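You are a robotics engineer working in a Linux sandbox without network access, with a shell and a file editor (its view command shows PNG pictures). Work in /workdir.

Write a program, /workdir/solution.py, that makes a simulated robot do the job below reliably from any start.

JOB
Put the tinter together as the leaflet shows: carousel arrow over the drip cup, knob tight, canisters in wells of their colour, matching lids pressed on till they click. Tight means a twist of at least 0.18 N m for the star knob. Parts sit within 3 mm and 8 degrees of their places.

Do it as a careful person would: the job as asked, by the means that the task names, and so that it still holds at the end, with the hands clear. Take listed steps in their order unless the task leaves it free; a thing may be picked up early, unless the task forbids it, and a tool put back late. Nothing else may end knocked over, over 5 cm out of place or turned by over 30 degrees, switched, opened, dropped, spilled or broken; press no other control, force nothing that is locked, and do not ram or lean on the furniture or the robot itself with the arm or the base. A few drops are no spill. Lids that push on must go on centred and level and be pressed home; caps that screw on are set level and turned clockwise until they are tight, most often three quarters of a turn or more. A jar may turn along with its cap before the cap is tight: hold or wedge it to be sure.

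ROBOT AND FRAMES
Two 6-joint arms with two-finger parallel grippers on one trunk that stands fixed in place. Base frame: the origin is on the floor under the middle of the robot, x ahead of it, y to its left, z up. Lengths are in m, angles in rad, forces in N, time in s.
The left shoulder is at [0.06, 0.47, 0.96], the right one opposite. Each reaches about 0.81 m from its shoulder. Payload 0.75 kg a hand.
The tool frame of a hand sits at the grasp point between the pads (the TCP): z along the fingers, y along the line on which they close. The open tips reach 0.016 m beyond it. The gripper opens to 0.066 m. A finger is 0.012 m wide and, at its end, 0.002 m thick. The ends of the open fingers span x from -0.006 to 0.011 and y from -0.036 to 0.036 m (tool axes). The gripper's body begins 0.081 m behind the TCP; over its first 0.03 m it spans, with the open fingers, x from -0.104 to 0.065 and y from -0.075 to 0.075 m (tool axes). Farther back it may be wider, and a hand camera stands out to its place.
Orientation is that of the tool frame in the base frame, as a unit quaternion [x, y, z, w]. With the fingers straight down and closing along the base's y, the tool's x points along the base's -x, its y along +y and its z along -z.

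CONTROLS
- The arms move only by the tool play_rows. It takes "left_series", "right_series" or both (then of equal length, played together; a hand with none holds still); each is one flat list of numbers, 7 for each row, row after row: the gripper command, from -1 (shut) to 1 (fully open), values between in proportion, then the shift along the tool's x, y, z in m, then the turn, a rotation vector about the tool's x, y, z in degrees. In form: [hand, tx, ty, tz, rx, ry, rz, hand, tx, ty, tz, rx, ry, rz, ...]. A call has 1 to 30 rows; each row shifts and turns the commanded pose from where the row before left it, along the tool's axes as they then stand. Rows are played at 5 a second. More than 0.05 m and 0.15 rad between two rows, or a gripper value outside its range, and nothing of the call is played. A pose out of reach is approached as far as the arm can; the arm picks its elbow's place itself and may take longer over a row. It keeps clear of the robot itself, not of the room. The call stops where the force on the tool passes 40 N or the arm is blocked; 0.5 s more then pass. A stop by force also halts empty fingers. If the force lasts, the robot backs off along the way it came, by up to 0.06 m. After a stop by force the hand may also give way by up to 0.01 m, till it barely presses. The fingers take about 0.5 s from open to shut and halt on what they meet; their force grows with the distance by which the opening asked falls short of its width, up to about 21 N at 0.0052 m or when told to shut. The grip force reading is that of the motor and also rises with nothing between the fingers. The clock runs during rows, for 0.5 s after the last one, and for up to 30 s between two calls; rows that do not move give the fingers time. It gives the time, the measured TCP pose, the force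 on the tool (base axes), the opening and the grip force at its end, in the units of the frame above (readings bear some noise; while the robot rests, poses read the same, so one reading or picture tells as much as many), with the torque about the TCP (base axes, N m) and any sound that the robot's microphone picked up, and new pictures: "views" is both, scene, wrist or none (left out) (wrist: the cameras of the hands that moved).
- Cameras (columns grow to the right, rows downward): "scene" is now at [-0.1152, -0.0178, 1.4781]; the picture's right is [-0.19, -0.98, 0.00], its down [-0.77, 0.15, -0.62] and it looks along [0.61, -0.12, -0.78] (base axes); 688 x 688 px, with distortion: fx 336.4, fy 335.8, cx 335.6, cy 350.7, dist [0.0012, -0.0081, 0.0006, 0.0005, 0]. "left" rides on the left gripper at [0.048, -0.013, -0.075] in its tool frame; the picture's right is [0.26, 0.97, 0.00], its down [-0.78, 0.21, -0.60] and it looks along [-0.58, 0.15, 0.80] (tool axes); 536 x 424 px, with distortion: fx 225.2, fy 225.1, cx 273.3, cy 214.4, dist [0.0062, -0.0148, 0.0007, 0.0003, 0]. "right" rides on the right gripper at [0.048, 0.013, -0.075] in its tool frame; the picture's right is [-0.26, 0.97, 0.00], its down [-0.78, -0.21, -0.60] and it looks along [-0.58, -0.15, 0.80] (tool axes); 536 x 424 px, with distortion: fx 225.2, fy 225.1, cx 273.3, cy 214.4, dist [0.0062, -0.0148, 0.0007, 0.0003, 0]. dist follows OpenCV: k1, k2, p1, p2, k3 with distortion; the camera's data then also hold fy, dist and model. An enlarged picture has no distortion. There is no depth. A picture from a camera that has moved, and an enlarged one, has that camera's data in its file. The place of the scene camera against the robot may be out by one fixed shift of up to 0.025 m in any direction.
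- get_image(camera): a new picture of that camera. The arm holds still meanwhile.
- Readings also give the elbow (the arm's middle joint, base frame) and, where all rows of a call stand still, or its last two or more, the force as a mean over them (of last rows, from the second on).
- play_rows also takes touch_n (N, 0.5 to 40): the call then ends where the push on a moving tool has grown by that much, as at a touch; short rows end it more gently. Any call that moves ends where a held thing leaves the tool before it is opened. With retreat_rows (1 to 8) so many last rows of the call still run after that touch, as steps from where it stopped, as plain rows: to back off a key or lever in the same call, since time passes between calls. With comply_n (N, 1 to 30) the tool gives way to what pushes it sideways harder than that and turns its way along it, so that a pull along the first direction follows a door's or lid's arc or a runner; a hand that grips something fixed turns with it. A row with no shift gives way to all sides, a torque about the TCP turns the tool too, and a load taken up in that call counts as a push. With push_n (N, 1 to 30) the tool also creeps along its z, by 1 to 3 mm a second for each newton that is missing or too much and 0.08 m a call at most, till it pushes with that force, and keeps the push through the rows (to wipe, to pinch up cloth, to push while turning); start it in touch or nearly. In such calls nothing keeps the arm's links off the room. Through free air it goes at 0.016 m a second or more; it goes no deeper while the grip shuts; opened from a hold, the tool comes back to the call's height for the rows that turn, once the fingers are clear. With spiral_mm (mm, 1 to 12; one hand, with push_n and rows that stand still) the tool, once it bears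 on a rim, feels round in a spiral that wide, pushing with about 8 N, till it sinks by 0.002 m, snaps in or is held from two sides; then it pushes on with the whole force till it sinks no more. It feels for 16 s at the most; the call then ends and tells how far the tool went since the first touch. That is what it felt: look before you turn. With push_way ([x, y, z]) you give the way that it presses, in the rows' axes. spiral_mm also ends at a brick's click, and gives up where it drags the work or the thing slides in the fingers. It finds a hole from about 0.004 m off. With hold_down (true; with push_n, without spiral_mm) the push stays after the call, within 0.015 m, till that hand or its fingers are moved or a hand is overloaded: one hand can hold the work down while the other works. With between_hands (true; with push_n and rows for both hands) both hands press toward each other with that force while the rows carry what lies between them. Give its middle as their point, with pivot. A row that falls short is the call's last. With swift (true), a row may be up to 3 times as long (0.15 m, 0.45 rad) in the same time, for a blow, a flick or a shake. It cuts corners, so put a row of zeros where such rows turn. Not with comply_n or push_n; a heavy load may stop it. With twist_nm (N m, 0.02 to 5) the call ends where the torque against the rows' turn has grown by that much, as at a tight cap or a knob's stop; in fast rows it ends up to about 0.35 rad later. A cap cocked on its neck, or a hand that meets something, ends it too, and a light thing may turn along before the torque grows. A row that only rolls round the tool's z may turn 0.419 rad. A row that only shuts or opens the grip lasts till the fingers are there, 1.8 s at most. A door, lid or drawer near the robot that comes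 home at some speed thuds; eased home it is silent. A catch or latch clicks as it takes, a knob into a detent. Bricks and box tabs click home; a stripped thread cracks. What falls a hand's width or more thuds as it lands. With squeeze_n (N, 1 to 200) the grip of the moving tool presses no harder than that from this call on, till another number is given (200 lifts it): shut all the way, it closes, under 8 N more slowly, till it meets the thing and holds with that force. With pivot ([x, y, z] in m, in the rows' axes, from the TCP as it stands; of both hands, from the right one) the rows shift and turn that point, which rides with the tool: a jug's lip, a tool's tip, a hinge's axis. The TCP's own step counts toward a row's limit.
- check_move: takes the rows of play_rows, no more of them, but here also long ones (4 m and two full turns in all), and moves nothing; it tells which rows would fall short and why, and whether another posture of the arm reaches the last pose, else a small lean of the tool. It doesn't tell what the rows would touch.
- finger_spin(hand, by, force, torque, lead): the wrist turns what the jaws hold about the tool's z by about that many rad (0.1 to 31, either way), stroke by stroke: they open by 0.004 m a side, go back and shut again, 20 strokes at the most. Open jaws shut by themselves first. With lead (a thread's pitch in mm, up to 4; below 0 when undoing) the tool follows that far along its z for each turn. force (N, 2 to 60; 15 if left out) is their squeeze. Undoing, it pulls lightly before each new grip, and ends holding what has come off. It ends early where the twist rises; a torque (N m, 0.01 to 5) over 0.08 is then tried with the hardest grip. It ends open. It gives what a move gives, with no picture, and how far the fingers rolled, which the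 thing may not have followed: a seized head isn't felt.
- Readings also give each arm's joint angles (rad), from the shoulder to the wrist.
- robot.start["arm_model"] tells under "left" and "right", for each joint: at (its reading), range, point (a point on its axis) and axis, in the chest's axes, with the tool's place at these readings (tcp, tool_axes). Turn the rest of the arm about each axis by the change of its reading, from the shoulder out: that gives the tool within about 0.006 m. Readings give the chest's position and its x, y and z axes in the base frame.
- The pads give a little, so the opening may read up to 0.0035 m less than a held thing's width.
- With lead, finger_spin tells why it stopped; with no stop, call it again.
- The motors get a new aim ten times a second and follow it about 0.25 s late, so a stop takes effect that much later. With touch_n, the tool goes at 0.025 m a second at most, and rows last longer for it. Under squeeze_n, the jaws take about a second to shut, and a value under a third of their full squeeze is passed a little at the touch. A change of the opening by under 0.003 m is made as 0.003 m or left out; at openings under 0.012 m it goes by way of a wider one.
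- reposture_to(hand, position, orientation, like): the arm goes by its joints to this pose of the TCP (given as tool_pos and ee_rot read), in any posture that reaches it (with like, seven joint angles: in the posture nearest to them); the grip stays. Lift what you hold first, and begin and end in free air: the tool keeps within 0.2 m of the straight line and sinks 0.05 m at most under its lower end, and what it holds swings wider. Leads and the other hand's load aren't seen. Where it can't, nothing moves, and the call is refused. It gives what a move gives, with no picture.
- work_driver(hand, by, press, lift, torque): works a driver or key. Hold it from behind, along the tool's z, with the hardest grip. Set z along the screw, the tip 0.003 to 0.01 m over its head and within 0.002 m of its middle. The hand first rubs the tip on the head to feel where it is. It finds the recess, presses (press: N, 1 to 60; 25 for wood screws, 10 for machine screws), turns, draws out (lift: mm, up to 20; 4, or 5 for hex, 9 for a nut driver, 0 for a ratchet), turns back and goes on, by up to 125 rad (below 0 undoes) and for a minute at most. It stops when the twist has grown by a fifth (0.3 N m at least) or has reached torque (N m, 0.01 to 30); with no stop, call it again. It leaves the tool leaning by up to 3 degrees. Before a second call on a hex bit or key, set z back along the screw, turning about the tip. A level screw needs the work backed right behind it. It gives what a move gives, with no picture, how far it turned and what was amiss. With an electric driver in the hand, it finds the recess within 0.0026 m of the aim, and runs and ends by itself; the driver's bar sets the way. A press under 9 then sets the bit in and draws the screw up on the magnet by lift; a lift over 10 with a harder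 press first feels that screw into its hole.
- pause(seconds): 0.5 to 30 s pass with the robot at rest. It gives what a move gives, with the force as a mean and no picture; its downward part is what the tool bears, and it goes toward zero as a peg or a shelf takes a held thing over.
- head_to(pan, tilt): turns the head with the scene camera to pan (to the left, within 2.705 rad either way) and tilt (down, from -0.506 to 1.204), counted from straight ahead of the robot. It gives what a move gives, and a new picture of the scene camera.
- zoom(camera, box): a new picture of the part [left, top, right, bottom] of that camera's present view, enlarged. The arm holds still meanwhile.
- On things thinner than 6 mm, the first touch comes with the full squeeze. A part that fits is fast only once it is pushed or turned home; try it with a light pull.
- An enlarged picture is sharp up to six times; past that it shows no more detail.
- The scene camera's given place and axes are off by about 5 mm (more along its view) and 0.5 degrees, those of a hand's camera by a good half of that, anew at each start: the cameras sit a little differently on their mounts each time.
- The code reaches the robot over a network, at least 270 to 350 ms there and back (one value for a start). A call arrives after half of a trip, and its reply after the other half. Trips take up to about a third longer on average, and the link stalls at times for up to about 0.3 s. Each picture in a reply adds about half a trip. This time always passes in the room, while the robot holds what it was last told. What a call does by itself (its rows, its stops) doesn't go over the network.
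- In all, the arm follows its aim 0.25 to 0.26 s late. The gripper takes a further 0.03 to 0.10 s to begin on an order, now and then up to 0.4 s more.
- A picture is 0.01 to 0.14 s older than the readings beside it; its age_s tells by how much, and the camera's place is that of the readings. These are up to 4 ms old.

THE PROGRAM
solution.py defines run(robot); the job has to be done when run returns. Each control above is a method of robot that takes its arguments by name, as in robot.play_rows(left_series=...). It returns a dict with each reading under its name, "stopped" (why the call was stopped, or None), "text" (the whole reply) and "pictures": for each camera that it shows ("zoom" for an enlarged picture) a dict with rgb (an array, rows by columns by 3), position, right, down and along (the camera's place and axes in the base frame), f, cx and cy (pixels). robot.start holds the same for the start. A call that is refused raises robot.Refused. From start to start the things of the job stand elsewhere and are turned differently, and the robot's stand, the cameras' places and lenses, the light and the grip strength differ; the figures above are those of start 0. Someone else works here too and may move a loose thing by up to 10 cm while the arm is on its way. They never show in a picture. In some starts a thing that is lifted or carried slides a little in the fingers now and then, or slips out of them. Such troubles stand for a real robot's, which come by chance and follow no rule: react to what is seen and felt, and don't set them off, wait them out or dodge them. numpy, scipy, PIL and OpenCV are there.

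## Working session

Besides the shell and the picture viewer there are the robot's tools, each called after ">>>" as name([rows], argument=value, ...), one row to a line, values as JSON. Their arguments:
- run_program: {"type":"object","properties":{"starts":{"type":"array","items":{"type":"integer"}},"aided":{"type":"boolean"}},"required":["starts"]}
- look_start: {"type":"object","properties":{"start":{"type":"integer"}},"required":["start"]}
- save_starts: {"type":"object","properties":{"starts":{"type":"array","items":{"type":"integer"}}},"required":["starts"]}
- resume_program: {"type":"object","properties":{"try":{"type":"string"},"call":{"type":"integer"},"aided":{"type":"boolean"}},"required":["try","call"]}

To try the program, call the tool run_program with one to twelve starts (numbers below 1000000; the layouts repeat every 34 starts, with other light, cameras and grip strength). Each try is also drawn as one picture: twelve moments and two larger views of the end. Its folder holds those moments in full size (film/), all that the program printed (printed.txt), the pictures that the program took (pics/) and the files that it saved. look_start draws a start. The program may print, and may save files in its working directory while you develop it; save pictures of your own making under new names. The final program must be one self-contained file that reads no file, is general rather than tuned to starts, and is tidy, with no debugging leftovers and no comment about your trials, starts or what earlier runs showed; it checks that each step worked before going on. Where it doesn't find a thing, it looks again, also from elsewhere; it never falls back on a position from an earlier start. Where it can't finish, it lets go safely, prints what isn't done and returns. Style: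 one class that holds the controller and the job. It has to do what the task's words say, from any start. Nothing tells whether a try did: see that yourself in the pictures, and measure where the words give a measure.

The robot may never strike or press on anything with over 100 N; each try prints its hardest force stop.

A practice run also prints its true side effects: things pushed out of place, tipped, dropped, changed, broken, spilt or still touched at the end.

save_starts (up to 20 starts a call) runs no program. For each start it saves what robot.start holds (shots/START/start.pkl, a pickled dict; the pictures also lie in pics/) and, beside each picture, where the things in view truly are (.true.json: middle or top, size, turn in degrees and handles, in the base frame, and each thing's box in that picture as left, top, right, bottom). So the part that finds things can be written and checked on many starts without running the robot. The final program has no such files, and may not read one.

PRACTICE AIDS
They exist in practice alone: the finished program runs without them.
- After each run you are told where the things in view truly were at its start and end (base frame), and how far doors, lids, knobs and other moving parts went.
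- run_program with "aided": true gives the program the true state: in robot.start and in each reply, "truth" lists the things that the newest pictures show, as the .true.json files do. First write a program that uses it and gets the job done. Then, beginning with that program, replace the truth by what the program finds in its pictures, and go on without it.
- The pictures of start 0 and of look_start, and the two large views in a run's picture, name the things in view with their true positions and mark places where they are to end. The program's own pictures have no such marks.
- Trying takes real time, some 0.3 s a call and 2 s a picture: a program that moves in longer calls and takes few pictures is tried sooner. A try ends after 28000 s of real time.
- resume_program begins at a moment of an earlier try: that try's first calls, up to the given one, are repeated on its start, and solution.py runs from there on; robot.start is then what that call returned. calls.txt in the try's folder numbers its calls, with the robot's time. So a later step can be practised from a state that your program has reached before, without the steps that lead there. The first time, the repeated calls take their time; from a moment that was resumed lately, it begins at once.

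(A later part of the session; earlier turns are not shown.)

```bash
cd /workdir && cat src/a_head.py src/b_shapes.py
```

```text
"""Assembles the carousel tinter.

The scene camera maps the table by fitting edge models of the parts to its pictures. Each part is
taken with a leaning hand whose camera looks straight down past the fingers; that camera measures
the held part against its seat, so the arm's own errors drop out.
"""
from contextlib import suppress
from itertools import combinations, islice, product
from types import SimpleNamespace as Record

import cv2
import numpy as np
from scipy.linalg import block_diag
from scipy.ndimage import distance_transform_edt
from scipy.spatial import ConvexHull
from scipy.spatial.transform import Rotation

MM = 1e-3
DEG = np.pi / 180
TABLE_Z = 0.74
UP = np.array([0.0, 0.0, 1.0])
HEADINGS = np.arange(0, 360, 10) * DEG


# ---------------------------------------------------------------- poses

def pose(position=(0, 0, 0), turn=None):
    """4 x 4 pose from a position and a rotation matrix."""
    out = np.eye(4)
    out[:3, 3] = position
    if turn is not None:
        out[:3, :3] = turn
    return out


def rotation(vector):
    return cv2.Rodrigues(np.asarray(vector, float))[0]


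def about_y(angle):
    c, s = np.cos(angle), np.sin(angle)
    return np.array([[c, 0, s], [0, 1, 0], [-s, 0, c]])


def about_z(angle):
    c, s = np.cos(angle), np.sin(angle)
    return np.array([[c, -s, 0], [s, c, 0], [0, 0, 1]])


def rotation_vector(matrix):
    return Rotation.from_matrix(matrix[:3, :3]).as_rotvec()


def upright(position, yaw=0.0):
    return pose(position, about_z(yaw))


def inverse(frame):
    return pose(-frame[:3, :3].T @ frame[:3, 3], frame[:3, :3].T)


def carry(frame, points):
    return np.asarray(points) @ frame[:3, :3].T + frame[:3, 3]


def nudged(frame, step, pivot=None):
    """The pose turned by step[3:] about the pivot (its own origin by default), shifted by step[:3]."""
    pivot = frame[:3, 3] if pivot is None else pivot
    turn = rotation(step[3:])
    return pose(pivot + turn @ (frame[:3, 3] - pivot) + step[:3], turn @ frame[:3, :3])


def shifted(frame, shift):
    return pose(frame[:3, 3] + shift, frame[:3, :3])


def step_between(start, goal):
    """The step for which nudged(start, step) is the goal."""
    return np.r_[goal[:3, 3] - start[:3, 3], rotation_vector(goal[:3, :3] @ start[:3, :3].T)]


def stands(frame):
    return frame[2, 2] > 0.9


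def lies(frame):
    return abs(frame[2, 2]) < 0.5


def roll_of(frame):
    """How far a lying frame is rolled about its z from where its x points down."""
    return np.arctan2(frame[2, 1], -frame[2, 0])


def wrapped(angle, period=2 * np.pi):
    return (angle + period / 2) % period - period / 2


def spread(x, y, z, roll, pitch, yaw, axes=np.eye(3), lever=np.zeros(3)):
    """Root of a pose's covariance, from standard deviations in mm and degrees along the axes.

    The lever leads from the point about which it may turn to its origin."""
    root = block_diag(axes, axes) * [x * MM, y * MM, z * MM, roll * DEG, pitch * DEG, yaw * DEG]
    root[:3] += np.cross(root[3:].T, lever).T
    return root


FIXED = spread(0, 0, 0, 0, 0, 0)

# ---------------------------------------------------------------- shapes of the parts (mm)

PAINT = {
    'table': (176, 147, 102), 'base': (108, 124, 130), 'disc': (47, 46, 46), 'black': (26, 20, 15),
    'white': (236, 228, 212), 'orange': (243, 118, 28), 'brass': (160, 115, 25), 'steel': (150, 145, 140),
    'rod': (136, 110, 66), 'wood': (190, 148, 80), 'screw': (100, 88, 82), 'bore': (10, 9, 9),
    'shaded': (155, 144, 120), 'mirror': (98, 76, 40), 'paper': (215, 210, 195),
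    'red': (192, 30, 12), 'green': (28, 124, 54), 'blue': (18, 80, 168), 'yellow': (242, 188, 12)}
WELL_ANGLES = {'green': 45 * DEG, 'red': 135 * DEG, 'blue': -45 * DEG, 'yellow': -135 * DEG}
TURN_PERIOD = {'canister': 360 * DEG, 'stirrer': 180 * DEG, 'knob': 60 * DEG}
WELL_RADIUS, BARREL_OFFSET, RING_OFFSET, RACK_PITCH = 60.0, 36.0, -90.0, 50.0


def lathe(*profile, at=(0, 0), gap=(0, 0)):
    """A turned solid. Each (radius, height, paint, shade) also colours the face up to the next one;
    gap is the direction and half width of a sector that is left out."""
    return 'lathe', profile, at, gap


def prism(corners, bottom, top, paint, shade=0.7):
    """A convex upright prism, corners anticlockwise; shade is that of its sides."""
    return 'prism', np.array(corners, float), (bottom, top), (paint, shade)


def block(corners, paint):
    """The convex solid round these corners."""
    return 'block', np.array(corners, float), None, paint


def oblong(x0, x1, y0, y1, angle=0.0):
    return np.array([(x0, y0), (x1, y0), (x1, y1), (x0, y1)]) @ rotation(UP * angle)[:2, :2].T


def shape(*solids):
    """Tables of faces and edges, in metres, for ray casting and edge matching."""
    faces, colours, circles, prisms, lines = [], [], [], [], []
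    for kind, outline, where, more in solids:
        if kind == 'lathe':
            sector = [np.cos(more[0]), np.sin(more[0]), np.cos(more[1]) if more[1] else 2.0]
            circles += [[*np.array([*where, r, z]) * MM, *sector] for r, z, *_ in outline if r]
            for (r0, z0, paint, shade), (r1, z1, *_) in zip(outline, outline[1:]):
                faces.append([*np.array([*where, r0, z0, r1, z1]) * MM, *sector])
                colours.append(np.array(PAINT[paint]) * shade)
            continue
        if kind == 'block':
            hull = ConvexHull(outline * MM)
            prisms.append((hull.equations[:, :3], -hull.equations[:, 3], np.tile(PAINT[more], (hull.nsimplex, 1))))
            lines += [outline[list(pair)] * MM for pair in {p for s in hull.simplices for p in combinations(sorted(s), 2)}]
            continue
        low, high = (np.c_[outline, np.full(len(outline), z)] * MM for z in where)
        normals = np.cross(np.roll(low, -1, 0) - low, UP)
        normals = np.vstack([normals / np.linalg.norm(normals, axis=1)[:, None], UP, -UP])
        offsets = np.sum(normals * np.vstack([low, high[0], low[0]]), 1)
        prisms.append((normals, offsets, np.outer([more[1]] * len(low) + [1, more[1]], PAINT[more[0]])))
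        lines += list(zip(high, np.roll(high, -1, 0)))
        if where[1] - where[0] > 1:
            lines += list(zip(low, np.roll(low, -1, 0))) + list(zip(low, high))
    circles, lines = np.array(circles).reshape(-1, 7), np.array(lines).reshape(-1, 2, 3)
    rims = np.vstack([circles[:, [0, 1, 3]] + np.outer(circles[:, 2], way) for way in ((1, 1, 0), (-1, -1, 0))])
    extent = np.vstack([rims, lines.reshape(-1, 3)])
    low, high = extent.min(0), extent.max(0)
    return Record(faces=np.array(faces).reshape(-1, 9), colours=np.array(colours).reshape(-1, 3), circles=circles,
                  prisms=prisms, lines=lines, middle=(low + high) / 2, half=(high - low) / 2,
                  reach=np.linalg.norm(high - low) / 2)


def carousel_solids():
    yield lathe((0, 0, 'disc', .6), (114, 0, 'disc', .55), (114, 6, 'disc', 1), (18, 6, 'disc', .55),
                (18, 34, 'disc', 1.1), (8.4, 34, 'bore', 1), (8.4, 0))
    yield prism([(-82, 13.3), (-108, 0), (-82, -13.3)], 6, 6.2, 'white')
    for paint, angle in WELL_ANGLES.items():
        at = WELL_RADIUS * np.array([np.cos(angle), np.sin(angle)])
        yield lathe((27, 6, paint, .7), (27, 17, paint, 1), (23.3, 17, paint, .7), (23.3, 6), at=at, gap=(angle, 42 * DEG))
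        yield lathe((23.3, 6.4, paint, .85), (0, 6.4), at=at)
        for y0, y1 in ((11, 13.8), (-13.8, -11)):
            yield prism(oblong(90, 103, y0, y1, angle), 6, 17, paint, 0.85)


def base_solids():
    yield prism(oblong(-124.7, 69.8, -64.8, 64.8), 0, 6, 'base', 0.8)
    yield lathe((32, 6, 'base', 1.1), (22.6, 22, 'base', .85), (22.6, 64, 'base', .6), (45, 64, 'base', .9),
                (45, 70, 'base', 1), (8, 70, 'bore', 2), (8, 105.8, 'bore', 2), (6, 108, 'bore', 2),
                (3.8, 108, 'bore', 2), (3.8, 125, 'shaded', 1), (0, 125))
    yield lathe((26.7, 6, 'base', .65), (26.7, 12.7, 'base', 1.12), (23.2, 12.7, 'base', .65), (23.2, 8, 'base', 1), (0, 8), at=(RING_OFFSET, 0))
    yield lathe((3.5, 70, 'steel', .55), (3.5, 76.6, 'steel', 1.3), (0, 76.6), at=(-33, 0))
    for at in oblong(-113, 59, -53, 53):
        yield lathe((3.6, 6.3, 'screw', 1), (0, 6.3), at=at)


def canister_solids(paint, foot, barrel):
    yield lathe((0, 0, foot, .85), (23, 0, foot, 1), (23, 25.6, paint, .8), (23, 57.4, 'white', .88),
                (23, 73.8, 'white', 1), (20.4, 73.8, 'shaded', .65), (20.4, 4, 'shaded', .17), (0, 4))
    yield lathe((0, 0, barrel, 1), (9.8, 0, barrel, 1), (9.8, 58, 'steel', 1), (6.9, 58, 'bore', 1), (6.9, 3, 'bore', 1),
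                (0, 3), at=(BARREL_OFFSET, 0))


FINGER = np.array([(-1, 0, 16.8), (8.9, 0, 16.8), (8.9, 2, 16.8), (-1, 2, 16.8), (20.2, 25.7, -39), (19, 5.4, -36),
                   (-26.2, 7, -54), (-26.2, 28, -54)])
KNUCKLE = np.array([(19, 5, -36), (20.2, 26, -39), (28, 27, -46), (28, 5, -46), (28, 29, -68), (28, 4, -68),
                    (-26.2, 6.5, -54), (-26.2, 4, -68), (-26.2, 29, -68)])
STAR = [(16.3 * np.cos(a * DEG), 16.3 * np.sin(a * DEG)) for k in range(0, 360, 60) for a in (k - 7, k + 7)]
SHAPES = {
    'base': shape(*base_solids()),
    'carousel': shape(*carousel_solids()),
    'cup': shape(lathe((0, 0, 'white', 1), (22.8, 0, 'white', .85), (22.8, 32, 'white', 1), (20.4, 32, 'white', .55),
                       (20.4, 4.5, 'white', .35), (0, 4.5))),
    'spacer': shape(lathe((8.3, 0, 'brass', .5), (15, 0, 'brass', .6), (15, 9, 'brass', 1), (8.3, 9, 'brass', .6), (8.3, 0))),
    'knob': shape(lathe((0, 0, 'black', 1), (12.4, 0, 'black', 1), (12.4, 16)), prism(STAR, 16, 27.4, 'black', 1)),
    'stirrer': shape(lathe((0, 0, 'black', 1), (19.4, 0, 'black', 1), (19.4, 4.4, 'black', 1), (5, 4.4, 'black', 1),
                           (5, 105, 'black', 1), (2.5, 108, 'black', 1), (0, 108)),
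                     prism(oblong(-16.6, 16.6, -1.5, 1.5), 4.4, 44, 'black', 1)),
    'plunger': shape(lathe((0, 0, 'rod', 1), (6.4, 0, 'rod', 1), (6.4, 88.5, 'orange', .7), (9.4, 88.5, 'orange', .9),
                           (9.4, 104.2, 'orange', 1), (7.7, 106, 'orange', 1), (0, 106))),
    'finger': shape(block(FINGER, 'black')),
    'other finger': shape(block(FINGER * [1, -1, 1], 'black')),
    'leaflet': shape(block([(x, y, z) for y in (-210, 210) for x, z in ((0, 0), (151, 264), (156, 261), (5, 0))], 'paper')),
    'rack': shape(prism(oblong(-18, 18, -102.4, 102.4), 0, 30, 'wood', 0.7))}
for _paint in WELL_ANGLES:
    SHAPES[_paint + ' canister'] = shape(*canister_solids(_paint, 'shaded', 'mirror'))
    SHAPES[f'fallen {_paint} canister'] = shape(*canister_solids(_paint, 'white', 'screw'))
    SHAPES[_paint + ' lid'] = shape(lathe((6.1, 0, _paint, .5), (19.8, 0, _paint, .5), (19.8, 6, _paint, .5), (24, 6, _paint, .7),
                                          (24, 16, _paint, 1), (6.1, 16, _paint, .4), (6.1, 0)))


def handling(height, width, mouths, period=None, weight=0.2):
    """How a kind of part is taken (mm, N): the height and width at which it is gripped, the heights over its seat at
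    which it has to enter something, and the turn after which it looks the same to the fingers (None if it is round)."""
    return Record(height=height * MM, width=width * MM, mouths=np.array(mouths) * MM, period=period, weight=weight)


HANDLING = {
    'cup': handling(22, 45.6, [4.7]), 'carousel': handling(26, 36, [55, 36, 6.6], 360 * DEG, weight=3.7),
    'spacer': handling(9, 30, [21, 4]), 'knob': handling(22, 31.6, [4.6]),
    'canister': handling(67, 46, [10.6], 360 * DEG, weight=0.7), 'stirrer': handling(97, 10, [70]),
    'lid': handling(11, 48, [44, 6.8]), 'plunger': handling(97, 18.8, [55])}
MID_SHAFT = handling(55, 10, [70])


def body(name, frame):
    """A thing on the map; its own token makes it equal to itself alone."""
    thing = Record(token=object(), name=name, kind=name.split()[-1], seat=None, fast=False, seen=0, support=0.0,
                   missed=False, excused=False)
    settle(thing, frame)
    return thing


def settle(thing, frame):
    """Gives a thing its pose, with the looks that go with it and its usual grip."""
    thing.pose, thing.handling = frame, HANDLING.get(thing.kind)
    thing.shape = SHAPES.get(thing.name if stands(frame) else 'fallen ' + thing.name, SHAPES[thing.name])


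def lying(foot, middle, slope=0.0, roll=0.0):
    """A part on its side: the height of its foot and the way to its middle (mm), its axis' slope and its roll about that."""
    return pose(np.array([-middle, 0, foot]) * MM, about_y((90 - slope) * DEG) @ about_z(roll * DEG))


def flipped(height):
    return pose(height * MM * UP, about_y(np.pi))


FALLEN = {'cup': [lying(22.8, 16), flipped(32)], 'spacer': [lying(15, 4.5)], 'knob': [lying(12.3, 14, 8), flipped(27.4)],
          'canister': [lying(23, 37, roll=180), flipped(73.8)], 'lid': [lying(24, 8), flipped(16)],
          'stirrer': [lying(19.8, 54, -8.2, 50), lying(19.4, 54, 1.5, 50)], 'plunger': [lying(6.4, 53, 1.9)]}
```

```bash
cd /workdir && cat src/c_vision.py
```

```text
# ---------------------------------------------------------------- edge matching

def view_of(picture):
    """An undistorted picture with its pinhole data and the camera's pose as the robot gives it."""
    focal = np.array([picture['f'], picture.get('fy', picture['f'])])
    centre = np.array([picture['cx'], picture['cy']])
    rgb = np.ascontiguousarray(picture['rgb'])
    blind = np.zeros(rgb.shape[:2], np.uint8)
    if picture.get('dist') is not None:
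        lens = np.array([[focal[0], 0, centre[0]], [0, focal[1], centre[1]], [0, 0, 1]])
        dist = np.array(picture['dist'], float)
        rgb = cv2.undistort(rgb, lens, dist)
        blind = (cv2.undistort(blind + 255, lens, dist) < 250).astype(np.uint8)
    blind[[0, -1]] = blind[:, [0, -1]] = 1
    axes = np.column_stack([picture['right'], picture['down'], picture['along']])
    return Record(rgb=cv2.GaussianBlur(rgb.astype(np.float32), (0, 0), 0.6), focal=focal, centre=centre, slopes={},
                  blind=cv2.dilate(blind, np.ones((7, 7), np.uint8)),
                  given=pose(picture['position'], Rotation.from_matrix(axes).as_matrix()))


def project(view, camera, points):
    local = carry(inverse(camera), points)
    return local[..., :2] / np.maximum(local[..., 2:], 1e-4) * view.focal + view.centre


def rays(view, camera, pixels):
    """Unit directions through the pixels."""
    flat = (np.asarray(pixels, float) - view.centre) / view.focal
    ways = np.concatenate([flat, np.ones_like(flat[..., :1])], -1) @ camera[:3, :3].T
    return ways / np.linalg.norm(ways, axis=-1, keepdims=True)


def mask_fingers(view, mount, width, pieces=(FINGER, KNUCKLE), margin=0.8 * MM):
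    """Marks as blind what the fingers hide from the camera at this mount."""
    for piece in pieces:
        for side in (1, -1):
            corners = (piece * MM + [0, width / 2, 0]) * [1, side, 1]
            hull = cv2.convexHull(np.clip(project(view, mount, corners), -2e4, 2e4).astype(np.int32))
            cv2.fillConvexPoly(view.blind, hull, 1)
            cv2.polylines(view.blind, [hull], True, 1, int(4 + 20 * margin * view.focal[0]))


def tone(rgb):
    """Colour on a scale where differences don't depend on exposure or colour cast."""
    return np.log(np.asarray(rgb, np.float32) + 25)


def cast_on_shape(form, origin, ways):
    """Distance and colour of the first face that each ray meets."""
    depth, colour = np.full(len(ways), np.inf), np.zeros((len(ways), 3))
    rows = np.arange(len(ways))
    if len(form.faces):
        cx, cy, r0, z0, r1, z1, gap_x, gap_y, gap_cos = form.faces.T
        ox, oy, oz = origin[0] - cx, origin[1] - cy, origin[2] - z0
        dx, dy, dz = ways.T[:, :, None]
        flat = z0 == z1
        slope = (r1 - r0) / np.where(flat, 1, z1 - z0)
        radius = r0 + slope * oz
        a, b = dx * dx + dy * dy - (slope * dz) ** 2, ox * dx + oy * dy - radius * slope * dz
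        root = np.sqrt(b * b - a * (ox * ox + oy * oy - radius * radius))
        best = np.full(a.shape, np.inf)
        for t in ((-b - root) / a, (-b + root) / a):
            t = np.where(flat, -oz / dz, t)
            x, y = ox + t * dx, oy + t * dy
            r = np.hypot(x, y)
            share = np.where(flat, (r - r0) / (r1 - r0), (oz + t * dz) / (z1 - z0))
            met = (t > 0) & (share >= 0) & (share <= 1) & (x * gap_x + y * gap_y <= gap_cos * r)
            best = np.where(met & (t < best), t, best)
        first = best.argmin(1)
        depth, colour = best[rows, first], form.colours[first]
    for normals, offsets, colours in form.prisms:
        rate = ways @ normals.T
        t = (offsets - normals @ origin) / rate
        enter = np.where(rate < 0, t, -np.inf)
        first = enter.argmax(1)
        enter = enter[rows, first]
        met = (enter > 0) & (enter < np.where(rate > 0, t, np.inf).min(1)) & (enter < depth)
        depth[met], colour[met] = enter[met], colours[first[met]]
    return depth, colour


def cast(bodies, origin, ways):
    """Distance, colour and index of the body (-1 for the table) that each ray meets first."""
    with np.errstate(all='ignore'):
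        depth = np.where(ways[:, 2] < 0, (TABLE_Z - origin[2]) / ways[:, 2], 10.0) + 1e-4
        colour, owner = np.tile(np.array(PAINT['table'], float), (len(ways), 1)), np.full(len(ways), -1)
        for index, thing in enumerate(bodies):
            middle = carry(thing.pose, thing.shape.middle) - origin
            near = np.flatnonzero(middle @ middle - (ways @ middle) ** 2 < thing.shape.reach ** 2)
            if len(near):
                t, paint = cast_on_shape(thing.shape, carry(inverse(thing.pose), origin), ways[near] @ thing.pose[:3, :3])
                first = t < depth[near]
                depth[near[first]], colour[near[first]], owner[near[first]] = t[first], paint[first], index
    return depth, colour, owner


def outline(form, eye, spacing):
    """Points and tangents along the edges and silhouettes of a shape, seen from eye in its own frame."""
    points, tangents = [], []
    for cx, cy, r, z, gap_x, gap_y, gap_cos in form.circles:
        angles = np.linspace(0, 2 * np.pi, int(np.clip(2 * np.pi * r / spacing, 12, 160)), endpoint=False)
        angles = angles[np.cos(angles) * gap_x + np.sin(angles) * gap_y < gap_cos - 0.03]
        c, s = np.cos(angles), np.sin(angles)
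        points.append(np.c_[cx + r * c, cy + r * s, z + 0 * c])
        tangents.append(np.c_[-s, c, 0 * c])
    lines = list(form.lines)
    for cx, cy, r0, z0, r1, z1, gap_x, gap_y, gap_cos in form.faces[form.faces[:, 3] != form.faces[:, 5]]:
        cosine = (r0 + (r1 - r0) / (z1 - z0) * (eye[2] - z0)) / max(np.hypot(eye[0] - cx, eye[1] - cy), 1e-9)
        if abs(cosine) < 1:
            for angle in np.arctan2(eye[1] - cy, eye[0] - cx) + np.array([1, -1]) * np.arccos(cosine):
                c, s = np.cos(angle), np.sin(angle)
                if c * gap_x + s * gap_y < gap_cos:
                    lines.append(np.array([[cx + r0 * c, cy + r0 * s, z0], [cx + r1 * c, cy + r1 * s, z1]]))
    for start, end in lines:
        length = np.linalg.norm(end - start)
        count = min(int(length * np.linalg.norm(np.cross(end - start, eye - start))
                        / (length * np.linalg.norm(eye - start)) / spacing), 40)
        points.append(start + np.outer((np.arange(count) + 1) / (count + 1), end - start))
        tangents.append(np.tile((end - start) / length, (count, 1)))
    return np.vstack(points), np.vstack(tangents)


def visible_edges(view, camera, bodies, wanted, pitch=5.0):
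    """Edge samples of the wanted bodies that the view should show, with the change of tone across each."""
    eye, (height, width) = camera[:3, 3], view.blind.shape
    found = []
    for index in wanted:
        thing = bodies[index]
        middle = carry(inverse(camera) @ thing.pose, thing.shape.middle)
        bound = (np.maximum(view.centre, [width, height] - view.centre) / view.focal) * middle[2]
        if middle[2] < -thing.shape.reach or np.any(np.abs(middle[:2]) > bound + 2 * thing.shape.reach):
            continue
        local, tangents = outline(thing.shape, carry(inverse(thing.pose), eye), pitch * np.linalg.norm(middle) / view.focal[0])
        points = carry(thing.pose, local)
        pixels = project(view, camera, points)
        along = project(view, camera, points + 1e-4 * tangents @ thing.pose[:3, :3].T) - pixels
        keep = np.all((pixels > 0) & (pixels < [width - 1, height - 1]), 1) & ((points - eye) @ camera[:3, 2] > 0.02)
        keep[keep] = view.blind[pixels[keep, 1].astype(int), pixels[keep, 0].astype(int)] == 0
        normals = along[keep, ::-1] * [-1, 1] / np.linalg.norm(along[keep], axis=1)[:, None]
        found.append((np.full(keep.sum(), index), local[keep], points[keep], pixels[keep], normals))
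    if not found:
        found = [(np.zeros(0, int), np.zeros((0, 3)), np.zeros((0, 3)), np.zeros((0, 2)), np.zeros((0, 2)))]
    owner, local, points, pixels, normals = (np.concatenate(column) for column in zip(*found))
    sides = pixels + np.array([-1.6, -0.15, 0.15, 1.6])[:, None, None] * normals
    depth, colour, _ = cast(bodies, eye, rays(view, camera, sides.reshape(-1, 2)))
    depth, tones = depth.reshape(4, -1), tone(colour).reshape(4, -1, 3)
    distance = np.linalg.norm(points - eye, axis=1)
    change = tones[3] - tones[0]
    clean = np.linalg.norm(change - (tones[2] - tones[1]), axis=1) < 0.5 * np.linalg.norm(change, axis=1)
    keep = (depth[1:3].max(0) > distance - 0.7 * MM) & (np.abs(depth[1:3] - distance).min(0) < 4 * MM)
    keep &= (depth.min(0) > distance - 12 * MM) & clean & (np.linalg.norm(change, axis=1) > 0.25)
    return Record(owner=owner[keep], local=local[keep], points=points[keep], pixels=pixels[keep], normals=normals[keep],
                  change=change[keep])


def some(edges, chosen):
    return Record(**{name: column[chosen] for name, column in vars(edges).items()})


def likeness(seen, expected):
    """0 to 1: how well a change of tone agrees with the expected one; shadows make brightness count for less."""
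    seen, expected = (change - 0.6 * change.mean(-1, keepdims=True) for change in (seen, expected))
    size = np.linalg.norm(expected, axis=-1)
    along = np.sum(seen * expected, -1) / size
    agreement = np.clip(along / (np.linalg.norm(seen, axis=-1) + 0.01), 0, 1)
    return agreement ** 6 * np.clip(along / size / 0.5, 0, 1)


def edge_scores(view, pixels, normals, change, blur):
    """Mean likeness of the edges for each row of trial pixels (trials x edges x 2), on a blurred picture."""
    if blur not in view.slopes:
        soft = cv2.GaussianBlur(tone(view.rgb), (0, 0), blur)
        view.slopes[blur] = [cv2.Sobel(soft, cv2.CV_32F, k, 1 - k, scale=0.2 * np.hypot(blur, 1)) for k in (1, 0)]
    scores = []
    normals = np.broadcast_to(normals, pixels.shape).astype(np.float32)
    for part in np.array_split(np.arange(len(pixels)), len(pixels) // 4000 + 1):
        where = pixels[part].astype(np.float32)
        dx, dy = (cv2.remap(slope, where, None, cv2.INTER_NEAREST) for slope in view.slopes[blur])
        scores.append(likeness(dx * normals[part, :, :1] + dy * normals[part, :, 1:], change).mean(1))
    return np.concatenate(scores)


def image_motion(view, camera, points, pivot):
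    """Pixel motion (points x 2 x 6) of the points when they are shifted and turned about the pivot."""
    local = carry(inverse(camera), points)
    by_shift = np.zeros((len(points), 2, 3))
    by_shift[:, 0, 0] = by_shift[:, 1, 1] = 1
    by_shift[:, :, 2] = -local[:, :2] / local[:, 2:]
    by_shift = (by_shift * view.focal[:, None] / local[:, 2, None, None]) @ camera[:3, :3].T
    return np.concatenate([by_shift, np.cross((points - pivot)[:, None], by_shift)], 2)


def rough_step(view, camera, edges, pivot, doubt):
    """The step of these edges about the pivot that suits the picture best: a narrowing random search."""
    dice = np.random.default_rng(0)
    edges = some(edges, dice.permutation(len(edges.owner))[:220])
    if len(edges.owner) < 8:
        return np.zeros(6)
    motion = image_motion(view, camera, edges.points, pivot) @ doubt
    reach = np.median(np.linalg.norm(motion, axis=(1, 2)))
    trials = np.vstack([np.zeros(6), 1.3 * dice.standard_normal((1200, 6))])
    for narrowing in (0.4, 0.2, 0.1, 0):
        blur = float(np.clip(2 ** np.round(np.log2(reach * (narrowing + 0.05) * 0.5)), 1, 4))
        pixels = edges.pixels + np.einsum('nij,tj->tni', motion, trials, optimize=True)
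        scores = edge_scores(view, pixels, edges.normals, edges.change, blur)
        best = trials[np.argsort(-scores * np.exp(-0.01 * np.sum(trials ** 2, 1)))[:10]]
        trials = np.vstack([best, np.repeat(best, 50, 0) + narrowing * dice.standard_normal((500, 6))])
    return doubt @ best[0]


def match_edges(view, edges, reach):
    """For each sample, the offset along its normal to the likeliest edge in the picture, and its likeness."""
    if not len(edges.owner):
        return np.zeros(0), np.zeros(0)
    offsets = np.arange(-reach - 3, reach + 3.1, 0.5)
    across = edges.normals[:, None, ::-1] * [-1, 1]
    where = edges.pixels[:, None] + offsets[:, None] * edges.normals[:, None]
    profile = sum(cv2.remap(view.rgb, (where + k * across).astype(np.float32), None, cv2.INTER_LINEAR,
                            borderMode=cv2.BORDER_REPLICATE) for k in (-1.2, 0, 1.2)) / 3
    tones = tone(profile)
    like = likeness(tones[:, 10:-2] - tones[:, 2:-10], edges.change[:, None])
    rise = np.sum((profile[:, 2:] - profile[:, :-2]) * edges.change[:, None], 2)
    before, here, after = rise[:, 4:-6], rise[:, 5:-5], rise[:, 6:-4]
    peak = (here >= before) & (here > after) & (here > 0)
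    offsets = offsets[6:-6]
    strength = np.sqrt(np.abs(here) / (np.abs(here).max(1, keepdims=True) + 1e-6))
    best = np.argmax(peak * like * strength / (1 + (offsets / reach) ** 2), 1)
    at = np.arange(len(best)), best
    bend = np.minimum(before[at] + after[at] - 2 * here[at], -1e-6)
    return offsets[best] + np.clip(0.25 * (before[at] - after[at]) / bend, -0.5, 0.5), like[at] * peak[at]


def fit(views, camera, camera_spread, bodies, spreads, reaches=(5, 3, 2)):
    """Refines the camera's pose and those of the bodies in spreads (index -> spread) on the views' edges.

    Bodies are changed in place and get .seen (edge samples) and .support (the share that matched).
    Returns the camera's pose and its covariance."""
    wanted = list(spreads)
    scale = block_diag(camera_spread, *spreads.values())
    starts, camera_start = [bodies[i].pose for i in wanted], camera
    state = np.zeros(len(scale))
    for reach in reaches:
        rows, gaps, likes, owners = [np.zeros((0, len(scale)))], [[]], [[]], [[]]
        for view in views:
            edges = visible_edges(view, camera, bodies, wanted)
            gap, like = match_edges(view, edges, reach)
            row = np.zeros((len(gap), len(scale)))
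            row[:, :6] = -np.einsum('ni,nij->nj', edges.normals, image_motion(view, camera, edges.points, camera[:3, 3]))
            for k, index in enumerate(wanted, 1):
                own = edges.owner == index
                motion = image_motion(view, camera, edges.points[own], bodies[index].pose[:3, 3])
                row[own, 6 * k:6 * k + 6] = np.einsum('ni,nij->nj', edges.normals[own], motion)
            for column, part in zip((rows, gaps, likes, owners), (row @ scale, gap, like, edges.owner)):
                column.append(part)
        rows, gaps, likes, owners = map(np.concatenate, (rows, gaps, likes, owners))
        step = np.zeros(len(scale))
        for width in np.geomspace(reach, max(0.2 * reach, 0.5), 6):
            weights = likes * (likes > 0.15) / (1 + ((gaps - rows @ step) / width) ** 2) ** 2
            system = (rows.T * weights) @ rows + np.eye(len(scale))
            step = np.linalg.solve(system, rows.T @ (weights * gaps) - state)
        state += step
        moves = (scale @ state).reshape(-1, 6)
        camera = nudged(camera_start, moves[0])
        for index, start, move in zip(wanted, starts, moves[1:]):
            bodies[index].pose = nudged(start, move)
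    good = (np.abs(gaps - rows @ step) < 1.0) & (likes > 0.25)
    for index in wanted:
        own = owners == index
        bodies[index].seen, bodies[index].support = own.sum(), good[own].sum() / max(own.sum(), 1)
    return camera, camera_spread @ np.linalg.inv(system)[:6, :6] @ camera_spread.T


def find_mount(view, mount, width):
    """The camera's true pose in the tool frame, from the outline of the fingers, and the share that matched."""
    aloft = pose([0, 0, 2], rotation([np.pi, 0, 0]))
    fingers = [body(name, aloft @ pose([0, side * width / 2, 0])) for name, side in (('finger', 1), ('other finger', -1))]
    mask_fingers(view, mount, width, [KNUCKLE], 3 * MM)
    camera, _ = fit([view], aloft @ mount, spread(2, 2, 2, .2, .2, .2), fingers, dict.fromkeys((0, 1), FIXED),
                    reaches=(12, 6, 3, 2))
    return inverse(aloft) @ camera, min(finger.support for finger in fingers)
```

```bash
cd /workdir && cat src/d_search.py src/e_arm.py
```

```text
# ---------------------------------------------------------------- finding parts on the table

def panorama(views):
    """One wide view from several enlargements by the same camera."""
    first = views[0]
    camera, corners = first.given, []
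    for view in views:
        height, width = view.blind.shape
        ways = rays(view, view.given, [(0, 0), (width, 0), (0, height), (width, height)])
        corners.append(project(first, camera, camera[:3, 3] + ways))
    low, high = np.min(corners, (0, 1)), np.max(corners, (0, 1))
    width, height = (high - low).astype(int)
    whole = Record(rgb=np.zeros((height, width, 3), np.float32), blind=np.ones((height, width), np.uint8),
                   focal=first.focal, centre=first.centre - low, given=camera, slopes={})
    for view, corner in zip(views, corners):
        frame = np.float32([(0, 0), (1, 0), (0, 1), (1, 1)]) * np.float32(view.blind.shape[::-1])
        warp = cv2.getPerspectiveTransform(frame, np.float32(corner - low))
        new = (cv2.warpPerspective(1 - view.blind, warp, (width, height)) > 0) & (whole.blind > 0)
        rgb = cv2.warpPerspective(view.rgb, warp, (width, height))
        if np.any(whole.blind == 0):
            both = (cv2.warpPerspective(1 - view.blind, warp, (width, height)) > 0) & ~new
            rgb *= whole.rgb[both].mean(0) / rgb[both].mean(0) if both.any() else 1
        whole.rgb[new], whole.blind[new] = rgb[new], 0
    return whole


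def table_spots(pitch, ahead=(0.22, 0.86), aside=(-0.72, 0.60)):
    x, y = np.meshgrid(np.arange(*ahead, pitch), np.arange(*aside, pitch))
    return np.c_[x.ravel(), y.ravel(), np.full(x.size, TABLE_Z)]


def tint(rgb):
    """Hue and brightness, on scales where a difference of 1 means another paint."""
    rgb = np.asarray(rgb, np.float32) + 12
    light = rgb.sum(-1, keepdims=True)
    return np.concatenate([rgb / light / 0.1, np.log(light) / 0.75], -1)


def resemblance(seen, expected):
    """0 to 1: how alike two tints are."""
    return 1 / (1 + 0.7 * np.sum((seen - expected) ** 2, -1)) ** 2


def sampled(image, pixels):
    column, row = np.moveaxis(np.clip(pixels + 0.5, 0, np.array(image.shape[1::-1]) - 1).astype(int), -1, 0)
    return image[row, column]


def balance(view, camera):
    """Gives the view its tints, corrected for exposure and colour cast by the colour of the table."""
    rgb = np.where(view.blind[..., None], np.nan, view.rgb)
    table = np.nanmedian(sampled(rgb, project(view, camera, table_spots(0.01, (0.28, 0.76), (-0.6, 0.5)))), 0)
    view.tints = tint(rgb * (PAINT['table'] / table))


def cleared(view, camera, known):
    """The view with the known things, and all that lies beyond the table, painted over in the table's tint."""
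    bare = np.uint8(resemblance(view.tints, tint(PAINT['table'])) > 0.6)
    bare = cv2.morphologyEx(bare, cv2.MORPH_OPEN, np.ones((int(view.focal[0] / 25),) * 2, np.uint8))
    table = cv2.fillConvexPoly(0 * bare, cv2.convexHull(cv2.findNonZero(bare)), 1) if bare.any() else bare
    grid = np.mgrid[1:bare.shape[1]:3, 1:bare.shape[0]:3].T
    owner = cast(known, camera[:3, 3], rays(view, camera, grid.reshape(-1, 2)))[2].reshape(grid.shape[:2])
    free = cv2.resize(cv2.erode(np.uint8(owner < 0), None), bare.shape[::-1], interpolation=cv2.INTER_NEAREST) & table & ~view.blind
    return Record(**{**vars(view), 'tints': np.where(free[..., None], view.tints, tint(PAINT['table']))})


def patch_round(view, camera, thing, count=56):
    """A square grid of pixels that covers the body."""
    middle = carry(thing.pose, thing.shape.middle)
    half = 1.2 * thing.shape.reach * view.focal[0] / carry(inverse(camera), middle)[2]
    steps = np.linspace(-half, half, count)
    return project(view, camera, middle) + np.stack(np.meshgrid(steps, steps), -1).reshape(-1, 2)


def telling(tints):
    """Which of these tints can be told from the table's."""
    return resemblance(tints, tint(PAINT['table'])) < 0.5


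def swatches(view, camera, thing, count=56):
    """Points on a body, the more the more telling its paint, points just round it, and the tints expected there."""
    ways = rays(view, camera, patch_round(view, camera, thing, count))
    depth, colour, owner = cast([thing], camera[:3, 3], ways)
    apart, nearest = distance_transform_edt(owner.reshape(count, count) < 0, return_indices=True)
    points = camera[:3, 3] + ways * depth.reshape(count, count)[tuple(nearest)].reshape(-1, 1)
    dice, tints = np.random.default_rng(0), tint(colour)
    weights = telling(tints) * (1 - resemblance(tints, tint(PAINT['table']))) ** 2
    inside = dice.choice(len(ways), (24, 3), p=weights / weights.sum(dtype=float))
    chosen = np.c_[inside, dice.choice(np.flatnonzero((apart > 1.5) & (apart < 4)), 24)].ravel()
    return points[chosen], tints[chosen]


def likely_poses(view, camera, name, rest, yaws, spots):
    """Yields poses on the table for a shape that rests like this, first those whose colours best suit the picture.

    A yaw of None stands for a round shape."""
    eye, scored = camera[:3, 3], []
    bearings = np.arctan2(*(spots - eye)[:, 1::-1].T)
    middle = np.linalg.norm(project(view, camera, spots) - np.array(view.blind.shape[::-1]) / 2, axis=1).argmin()
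    for yaw in yaws:
        turns = bearings if yaw is None else np.full(len(spots), yaw)
        stand = upright(spots[middle], turns[middle])
        points, tints = swatches(view, camera, body(name, stand @ rest))
        left = np.arange(len(spots))
        for used in (16, len(points)):
            left = left[:len(spots) // 15 + 200] if used > 16 else left
            x, y, z = carry(inverse(stand), points[:used]).T
            c, s = np.cos(turns[left, None]), np.sin(turns[left, None])
            places = spots[left, None] + np.stack([c * x - s * y, s * x + c * y, z + 0 * c], -1)
            alike = resemblance(sampled(view.tints, project(view, camera, places)), tints[:used])
            shown = np.sum(~np.isnan(alike), 1)
            scores = np.nansum(np.log(0.05 + alike), 1) / np.maximum(shown, 1) - 9 * (shown < 0.35 * used)
            left, scores = left[np.argsort(-scores)], np.sort(scores)[::-1]
        scored.append(np.c_[scores, spots[left], turns[left]])
    scored = np.vstack(scored)
    while len(scored):
        best = scored[scored[:, 0].argmax()]
        yield upright(best[1:4], best[4]) @ rest
        turned = (np.abs(wrapped(scored[:, 4] - best[4])) > 35 * DEG) & lies(rest)
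        scored = scored[turned | (np.linalg.norm(scored[:, 1:4] - best[1:4], axis=1) > 0.022)]


def best_turn(view, camera, known, thing):
    """The pose of a body, turned about its own axis to where its edges best suit the picture."""
    scores = {}
    for turn in np.arange(0, TURN_PERIOD[thing.kind], 7.5 * DEG):
        trial = body(thing.name, thing.pose @ upright([0, 0, 0], turn))
        edges = visible_edges(view, camera, known + [trial], [len(known)], 2.5)
        gaps, likes = match_edges(view, edges, 3)
        scores[turn] = np.sum(likes / (1 + (gaps / 2) ** 2) - 0.2)
    return thing.pose @ upright([0, 0, 0], max(scores, key=scores.get))


def best_roll(view, camera, thing):
    """The pose of a lying body, rolled about its own axis to where its colours best suit the picture."""
    pixels = patch_round(view, camera, thing)
    seen, ways = sampled(view.tints, pixels), rays(view, camera, pixels)
    frames = [thing.pose @ upright([0, 0, 0], turn) for turn in np.arange(0, 360, 6) * DEG]
    return max((frame for frame in frames if frame[2, 0] > -0.42), key=lambda frame: np.nansum(
        np.log(0.05 + resemblance(seen, tint(cast([body(thing.name, frame)], camera[:3, 3], ways)[1])))))


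def tumbled(thing):
    """How far a lying part may be from where it was taken to be; it may be propped on something."""
    axis = thing.pose[:3, 2]
    return spread(2.5, 3, 0.2, 2, 1.5, 4, about_z(np.arctan2(axis[1], axis[0])))


def colour_support(view, camera, bodies, index):
    """How well the picture shows the body's colours where they differ from the table's."""
    pixels = patch_round(view, camera, bodies[index], 40)
    _, colour, owner = cast(bodies, camera[:3, 3], rays(view, camera, pixels))
    seen = sampled(view.tints, pixels)
    own = (owner == index) & telling(tint(colour)) & ~np.isnan(seen[:, 0])
    return resemblance(seen[own], tint(colour[own])).sum() / max(own.sum(), 5)


def cover(view, camera, thing):
    """The share that a body covers of what isn't table in the picture round it."""
    pixels = patch_round(view, camera, thing)
    strange = telling(sampled(view.tints, pixels))
    return np.sum(cast([thing], camera[:3, 3], rays(view, camera, pixels))[2][strange] == 0) / max(strange.sum(), 1)


def in_view(view, camera, spots):
    return spots[np.all(np.abs(project(view, camera, spots) / view.blind.shape[::-1] - 0.5) < 0.5, 1)]


def score(view, camera, bodies, index):
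    thing = bodies[index]
    return thing.support * min(thing.seen / 25, 1) * colour_support(view, camera, bodies, index)


def search_fallen(view, camera, known, name, count):
    """Fallen bodies of this name that the view may show beside the known ones, with scores."""
    kind, found = name.split()[-1], []
    view, spots = cleared(view, camera, known), in_view(view, camera, table_spots(0.003))
    strange = cv2.blur(np.float32(telling(view.tints)), (int(view.focal[0] / 50),) * 2)
    spots = spots[sampled(strange, project(view, camera, spots + 0.018 * UP)) > 0.2]
    for rest in FALLEN.get(kind, []) if len(spots) else []:
        for frame in islice(likely_poses(view, camera, name, rest, HEADINGS[::2] if lies(rest) else [None], spots), 3 * count + 5):
            thing = body(name, frame)
            bodies, index, doubt = known + [thing], len(known), tumbled(thing) if lies(rest) else spread(3, 3, 0, 0, 0, 5)
            edges = visible_edges(view, camera, bodies, [index], 3)
            thing.pose = nudged(frame, rough_step(view, camera, edges, frame[:3, 3], 1.5 * doubt))
            fit([view], camera, FIXED, bodies, {index: doubt}, (4, 2))
            if kind in TURN_PERIOD and thing.support > 0.25:
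                thing.pose = best_roll(view, camera, thing)
                fit([view], camera, FIXED, bodies, {index: doubt}, (3, 2))
            if (plain := score(view, camera, bodies, index)) > 0.14:
                thing.score = plain * cover(view, camera, thing)
                found.append(thing)
    return found


def search(view, camera, known, name, count):
    """Standing bodies of this name that the view may show beside the known ones, with scores."""
    kind, large = name.split()[-1], SHAPES[name].reach > 0.08
    spots = table_spots(0.007, (0.6, 0.86), (-0.25, 0.35)) if kind == 'leaflet' else table_spots(0.007 if large else 0.003)
    spots, rest = in_view(view, camera, spots), pose(UP * 6 * MM * (kind == 'plunger'))
    yaws = {'leaflet': range(-20, 21, 5), 'base': range(-40, 41, 10), 'carousel': range(0, 360, 20)}.get(kind)
    found, doubt = [], spread(12, 12, 0, 0, 0, 6) if large else spread(3, 3, 0, 0, 0, 5)
    frames = likely_poses(view, camera, name, rest, [None] if yaws is None else np.array(yaws) * DEG, spots)
    free = (frame for frame in frames if not any(clash(body(name, frame), other) for other in known))
    for frame in islice(free, 2 * count + 3):
        thing = body(name, frame)
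        bodies, index = known + [thing], len(known)
        if large:
            edges = visible_edges(view, camera, bodies, [index], 3)
            thing.pose = nudged(frame, rough_step(view, camera, edges, frame[:3, 3], doubt))
        fit([view], camera, FIXED, bodies, {index: doubt}, (6, 3, 2))
        if yaws is None and kind in TURN_PERIOD and thing.support > 0.3:
            thing.pose = best_turn(view, camera, known, thing)
            fit([view], camera, FIXED, bodies, {index: doubt}, (3, 2))
        thing.score = score(view, camera, bodies, index)
        found.append(thing)
    return [thing for thing in found if thing.score > (0.05 if large else 0.15)]


def best_apart(found, known, count):
    """The likeliest of the bodies that were found, so far as they clash with nothing."""
    chosen = []
    for thing in sorted(found, key=lambda other: -other.score):
        if len(chosen) < count and not any(clash(thing, other) for other in known + chosen):
            chosen.append(thing)
    return chosen


def clash(one, other):
    """Whether the middle of one body lies within the other's bounds, or nearly."""
    if (one.kind, other.kind) == ('plunger', 'rack') or lies(one.pose) and stands(other.pose) and one.name != other.name:
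        return False
    gaps = carry(inverse(other.pose) @ one.pose, one.shape.middle * UP) - other.shape.middle
    depth = one.shape.half[2] if stands(one.pose) and stands(other.pose) else 0.008
    return np.all(np.abs(gaps) < other.shape.half * [0.7, 0.7, 1] + [0.008, 0.008, depth])

# ---------------------------------------------------------------- arm geometry

TRUNK_FRONT, TRUNK_TOP = 0.21, 0.845
SOFTNESS = np.array([15, 2.8, 3.0, 14, 8, 0]) * 1e-3
FRICTION = np.array([5, 3, 7, 2.4, 1.9, 4.7]) * 1e-3
FIRST_DOUBT = block_diag(np.eye(6) * 2.3 * DEG, spread(14, 14, 5, .7, .7, .7), spread(1.5, 1.5, 1.5, .7, .7, .7)) ** 2
DRIFT = block_diag(np.eye(6) * 0.04 * DEG, spread(.5, .5, .4, 0, 0, 0), spread(0, 0, 0, .08, .08, .08)) ** 2


def leaning(heading, lean):
    """Tool axes for fingers that lean out toward the heading and close level, the camera on top."""
    return about_z(heading + np.pi) @ about_y(np.pi + lean)


def linkage(model, chest):
    """Lengths and limits of an arm from the robot's own model; its dummy third joint is left out."""
    points, at = np.array(model['point']), model['at']
    upper = points[3] - points[1]
    return Record(shoulder=points[1] + chest, sense=np.sign(model['axis'][0][2]), upper=np.linalg.norm(upper),
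                  crook=np.arcsin(np.cross(UP, upper) @ model['axis'][1] / np.linalg.norm(upper)) - at[1],
                  fore=np.linalg.norm(points[5] - points[3]), hand=np.linalg.norm(model['tcp'] - points[5]),
                  limits=np.delete(model['range'], 2, 0))


def forward(link, q):
    """Tool pose, elbow and wrist for six joint angles."""
    waist = about_z(link.sense * q[0])
    elbow = link.shoulder + waist @ about_y(q[1] + link.crook) @ UP * link.upper
    fore = waist @ about_y(q[1] + q[2])
    wrist = elbow + fore @ UP * link.fore
    axes = fore @ about_z(link.sense * q[3]) @ about_y(q[4]) @ about_z(link.sense * q[5])
    return pose(wrist + axes @ UP * link.hand, axes), elbow, wrist


def joints_for(link, tool):
    """Joint angles for a tool pose, one set for each way to hold the wrist; none if it is out of reach."""
    reach = tool[:3, 3] - tool[:3, 2] * link.hand - link.shoulder
    span = np.linalg.norm(reach)
    if not 0.12 < span < link.upper + link.fore:
        return []
    waist, slope = np.arctan2(reach[1], reach[0]), np.arccos(reach[2] / span)
    upper = slope - np.arccos((span ** 2 + link.upper ** 2 - link.fore ** 2) / (2 * span * link.upper))
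    fore = slope + np.arccos((span ** 2 + link.fore ** 2 - link.upper ** 2) / (2 * span * link.fore))
    rest = (about_z(waist) @ about_y(fore)).T @ tool[:3, :3]
    rolls = link.sense * np.array([np.arctan2(rest[1, 2], rest[0, 2]), np.arctan2(rest[2, 1], -rest[2, 0])])
    start, pitch = [link.sense * waist, upper - link.crook, fore - upper + link.crook], np.arccos(np.clip(rest[2, 2], -1, 1))
    return [np.array([*start, rolls[0], pitch, rolls[1]]),
            np.array([*start, wrapped(rolls[0] + np.pi), -pitch, wrapped(rolls[1] + np.pi)])]


def nearest(postures, like):
    if not postures:
        raise RuntimeError('a pose is out of reach')
    return min((like + wrapped(q - like) for q in postures), key=lambda q: np.abs(q - like).sum())


def true_tool(arm, q, error=None):
    """Where the tool truly is at these readings, given the errors of the joints, the mounting and the hand."""
    error = arm.error if error is None else error
    return nudged(forward(arm.link, q + error[:6])[0], error[6:12], arm.link.shoulder) @ nudged(np.eye(4), error[12:])


def readings_for(arm, tool):
    """The joint readings at which the tool truly has this pose."""
    mounting = nudged(np.eye(4), arm.error[6:12], arm.link.shoulder)
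    nominal = inverse(mounting) @ tool @ inverse(nudged(np.eye(4), arm.error[12:]))
    return [q - arm.error[:6] for q in joints_for(arm.link, nominal)]


def calibrate(arm, slopes, camera, covariance):
    """Kalman update of the arm's errors from where its camera was found to be."""
    expected = slopes @ arm.doubt @ slopes.T
    gain = arm.doubt @ slopes.T @ np.linalg.inv(expected)
    for _ in range(3):
        arm.error = arm.error + gain @ step_between(true_tool(arm, arm.joints) @ arm.mount, camera)
    arm.doubt = arm.doubt - gain @ (expected - covariance) @ gain.T


def give_and_friction(link, q, load):
    """How far the soft joints give under gravity and a downward load on the tool, and how far friction holds them back."""
    def energy(angles):
        tool, elbow, wrist = forward(link, angles)
        hand = 0.8 * (wrist[2] + 0.08 * tool[2, 2]) + 0.12 * carry(tool, (-0.05, 0, -0.11))[2]
        return 9.81 * (0.75 * elbow[2] + 0.35 * wrist[2] + hand) + load * tool[2, 3]

    torques = (energy(q) - np.array([energy(q + change) for change in 1e-4 * np.eye(6)])) / 1e-4
    return SOFTNESS * torques, FRICTION + [0, 1.27e-3 * abs(torques[1]), 0, 0, 0, 0]


def awkwardness(link, q):
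    """A cost for nearness to joint limits, a straight elbow or a straight wrist; infinite if too near."""
    margins = np.minimum(q - link.limits[:, 0], link.limits[:, 1] - q)
    margins = np.r_[margins - 0.06, q[2] - link.crook - 0.3, abs(q[4]) - 0.2]
    return np.sum((0.08 / (margins + 0.04)) ** 2) if margins.min() > 0 else np.inf


# ---------------------------------------------------------------- room for the hand

def skin(corners, pitch):
    """Points over the faces of the convex solid round the corners (mm)."""
    points = []
    for triangle in corners[ConvexHull(corners).simplices]:
        count = int(np.ptp(triangle, axis=0).max() / pitch * 2) + 1
        points += [np.array([i, j, count - i - j]) @ triangle / count for i in range(count + 1) for j in range(count + 1 - i)]
    cells = np.unique(np.round(np.array(points) / pitch), axis=0, return_index=True)[1]
    return np.vstack([corners, np.array(points)[cells]]) * MM


FINGER_SKIN = np.vstack([skin(FINGER, 9), skin(KNUCKLE, 14)])
HAND_SKIN = np.vstack([skin(np.array(list(product(*sides)), float), 16) for sides in (
    [(-35, 35), (-85, 85), (-130, -68)], [(-104, -30), (-30, 30), (-140, -81)], [(30, 65), (-40, 40), (-115, -75)])])
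PAD, FINGERTIP = np.array([4, 0, 10]) * MM, FINGER[0] * MM


def hand_points(arm, q, opening):
    """Points (x, y, z, radius) that fill out the hand and the forearm.

    The fingertips count as a little higher than they are: they are meant to come near what a part stands on."""
    tool = true_tool(arm, q)
    fingers = np.vstack([(FINGER_SKIN + [0, opening / 2, 0]) * [1, side, 1] for side in (1, -1)])
    raised = np.outer(np.clip(0.4 * fingers[:, 2] + 4 * MM, 0, 8 * MM), UP)
    points = np.vstack([carry(tool, fingers) + raised, carry(tool, HAND_SKIN)])
    _, elbow, wrist = forward(arm.link, q + arm.error[:6])
    limb = np.vstack([np.linspace(elbow, wrist, 9), np.linspace(wrist, carry(tool, [0, 0, -0.13]), 3)])
    return np.vstack([np.c_[points, np.zeros(len(points))], np.c_[limb, np.full(len(limb), 0.045)]])


def gaps_to(bodies, points):
    """The least distance of the points (x, y, z, radius) from each body, then from the table and the trunk.

    The room under the carousel counts as taken, since hands come from above."""
    places, radii = points[:, :3], points[:, 3]
    gaps = np.full(len(bodies), 0.05)
    for index, thing in enumerate(bodies):
        local = carry(inverse(thing.pose), places)
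        near = np.all(np.abs(local - thing.shape.middle) < thing.shape.half + 0.05 + radii[:, None], 1)
        if near.any():
            x, y, z = local[near].T[:, :, None]
            cx, cy, r0, z0, r1, z1 = thing.shape.faces[thing.shape.faces[:, 5] > thing.shape.faces[:, 3], :6].T
            below = z0 - z - (0.07 if thing.kind == 'carousel' else 0)
            apart = [np.maximum(np.hypot(x - cx, y - cy) - np.maximum(r0, r1), np.maximum(below, z - z1))]
            apart += [np.max(local[near] @ normals.T - offsets, 1)[:, None] for normals, offsets, _ in thing.shape.prisms]
            gaps[index] = min(0.05, np.min(np.hstack(apart).min(1) - radii[near]))
    trunk = np.maximum(places[:, 0] - TRUNK_FRONT, places[:, 2] - TRUNK_TOP)
    return np.r_[gaps, np.min(places[:, 2] - radii) - TABLE_Z, np.min(trunk - radii)]
```

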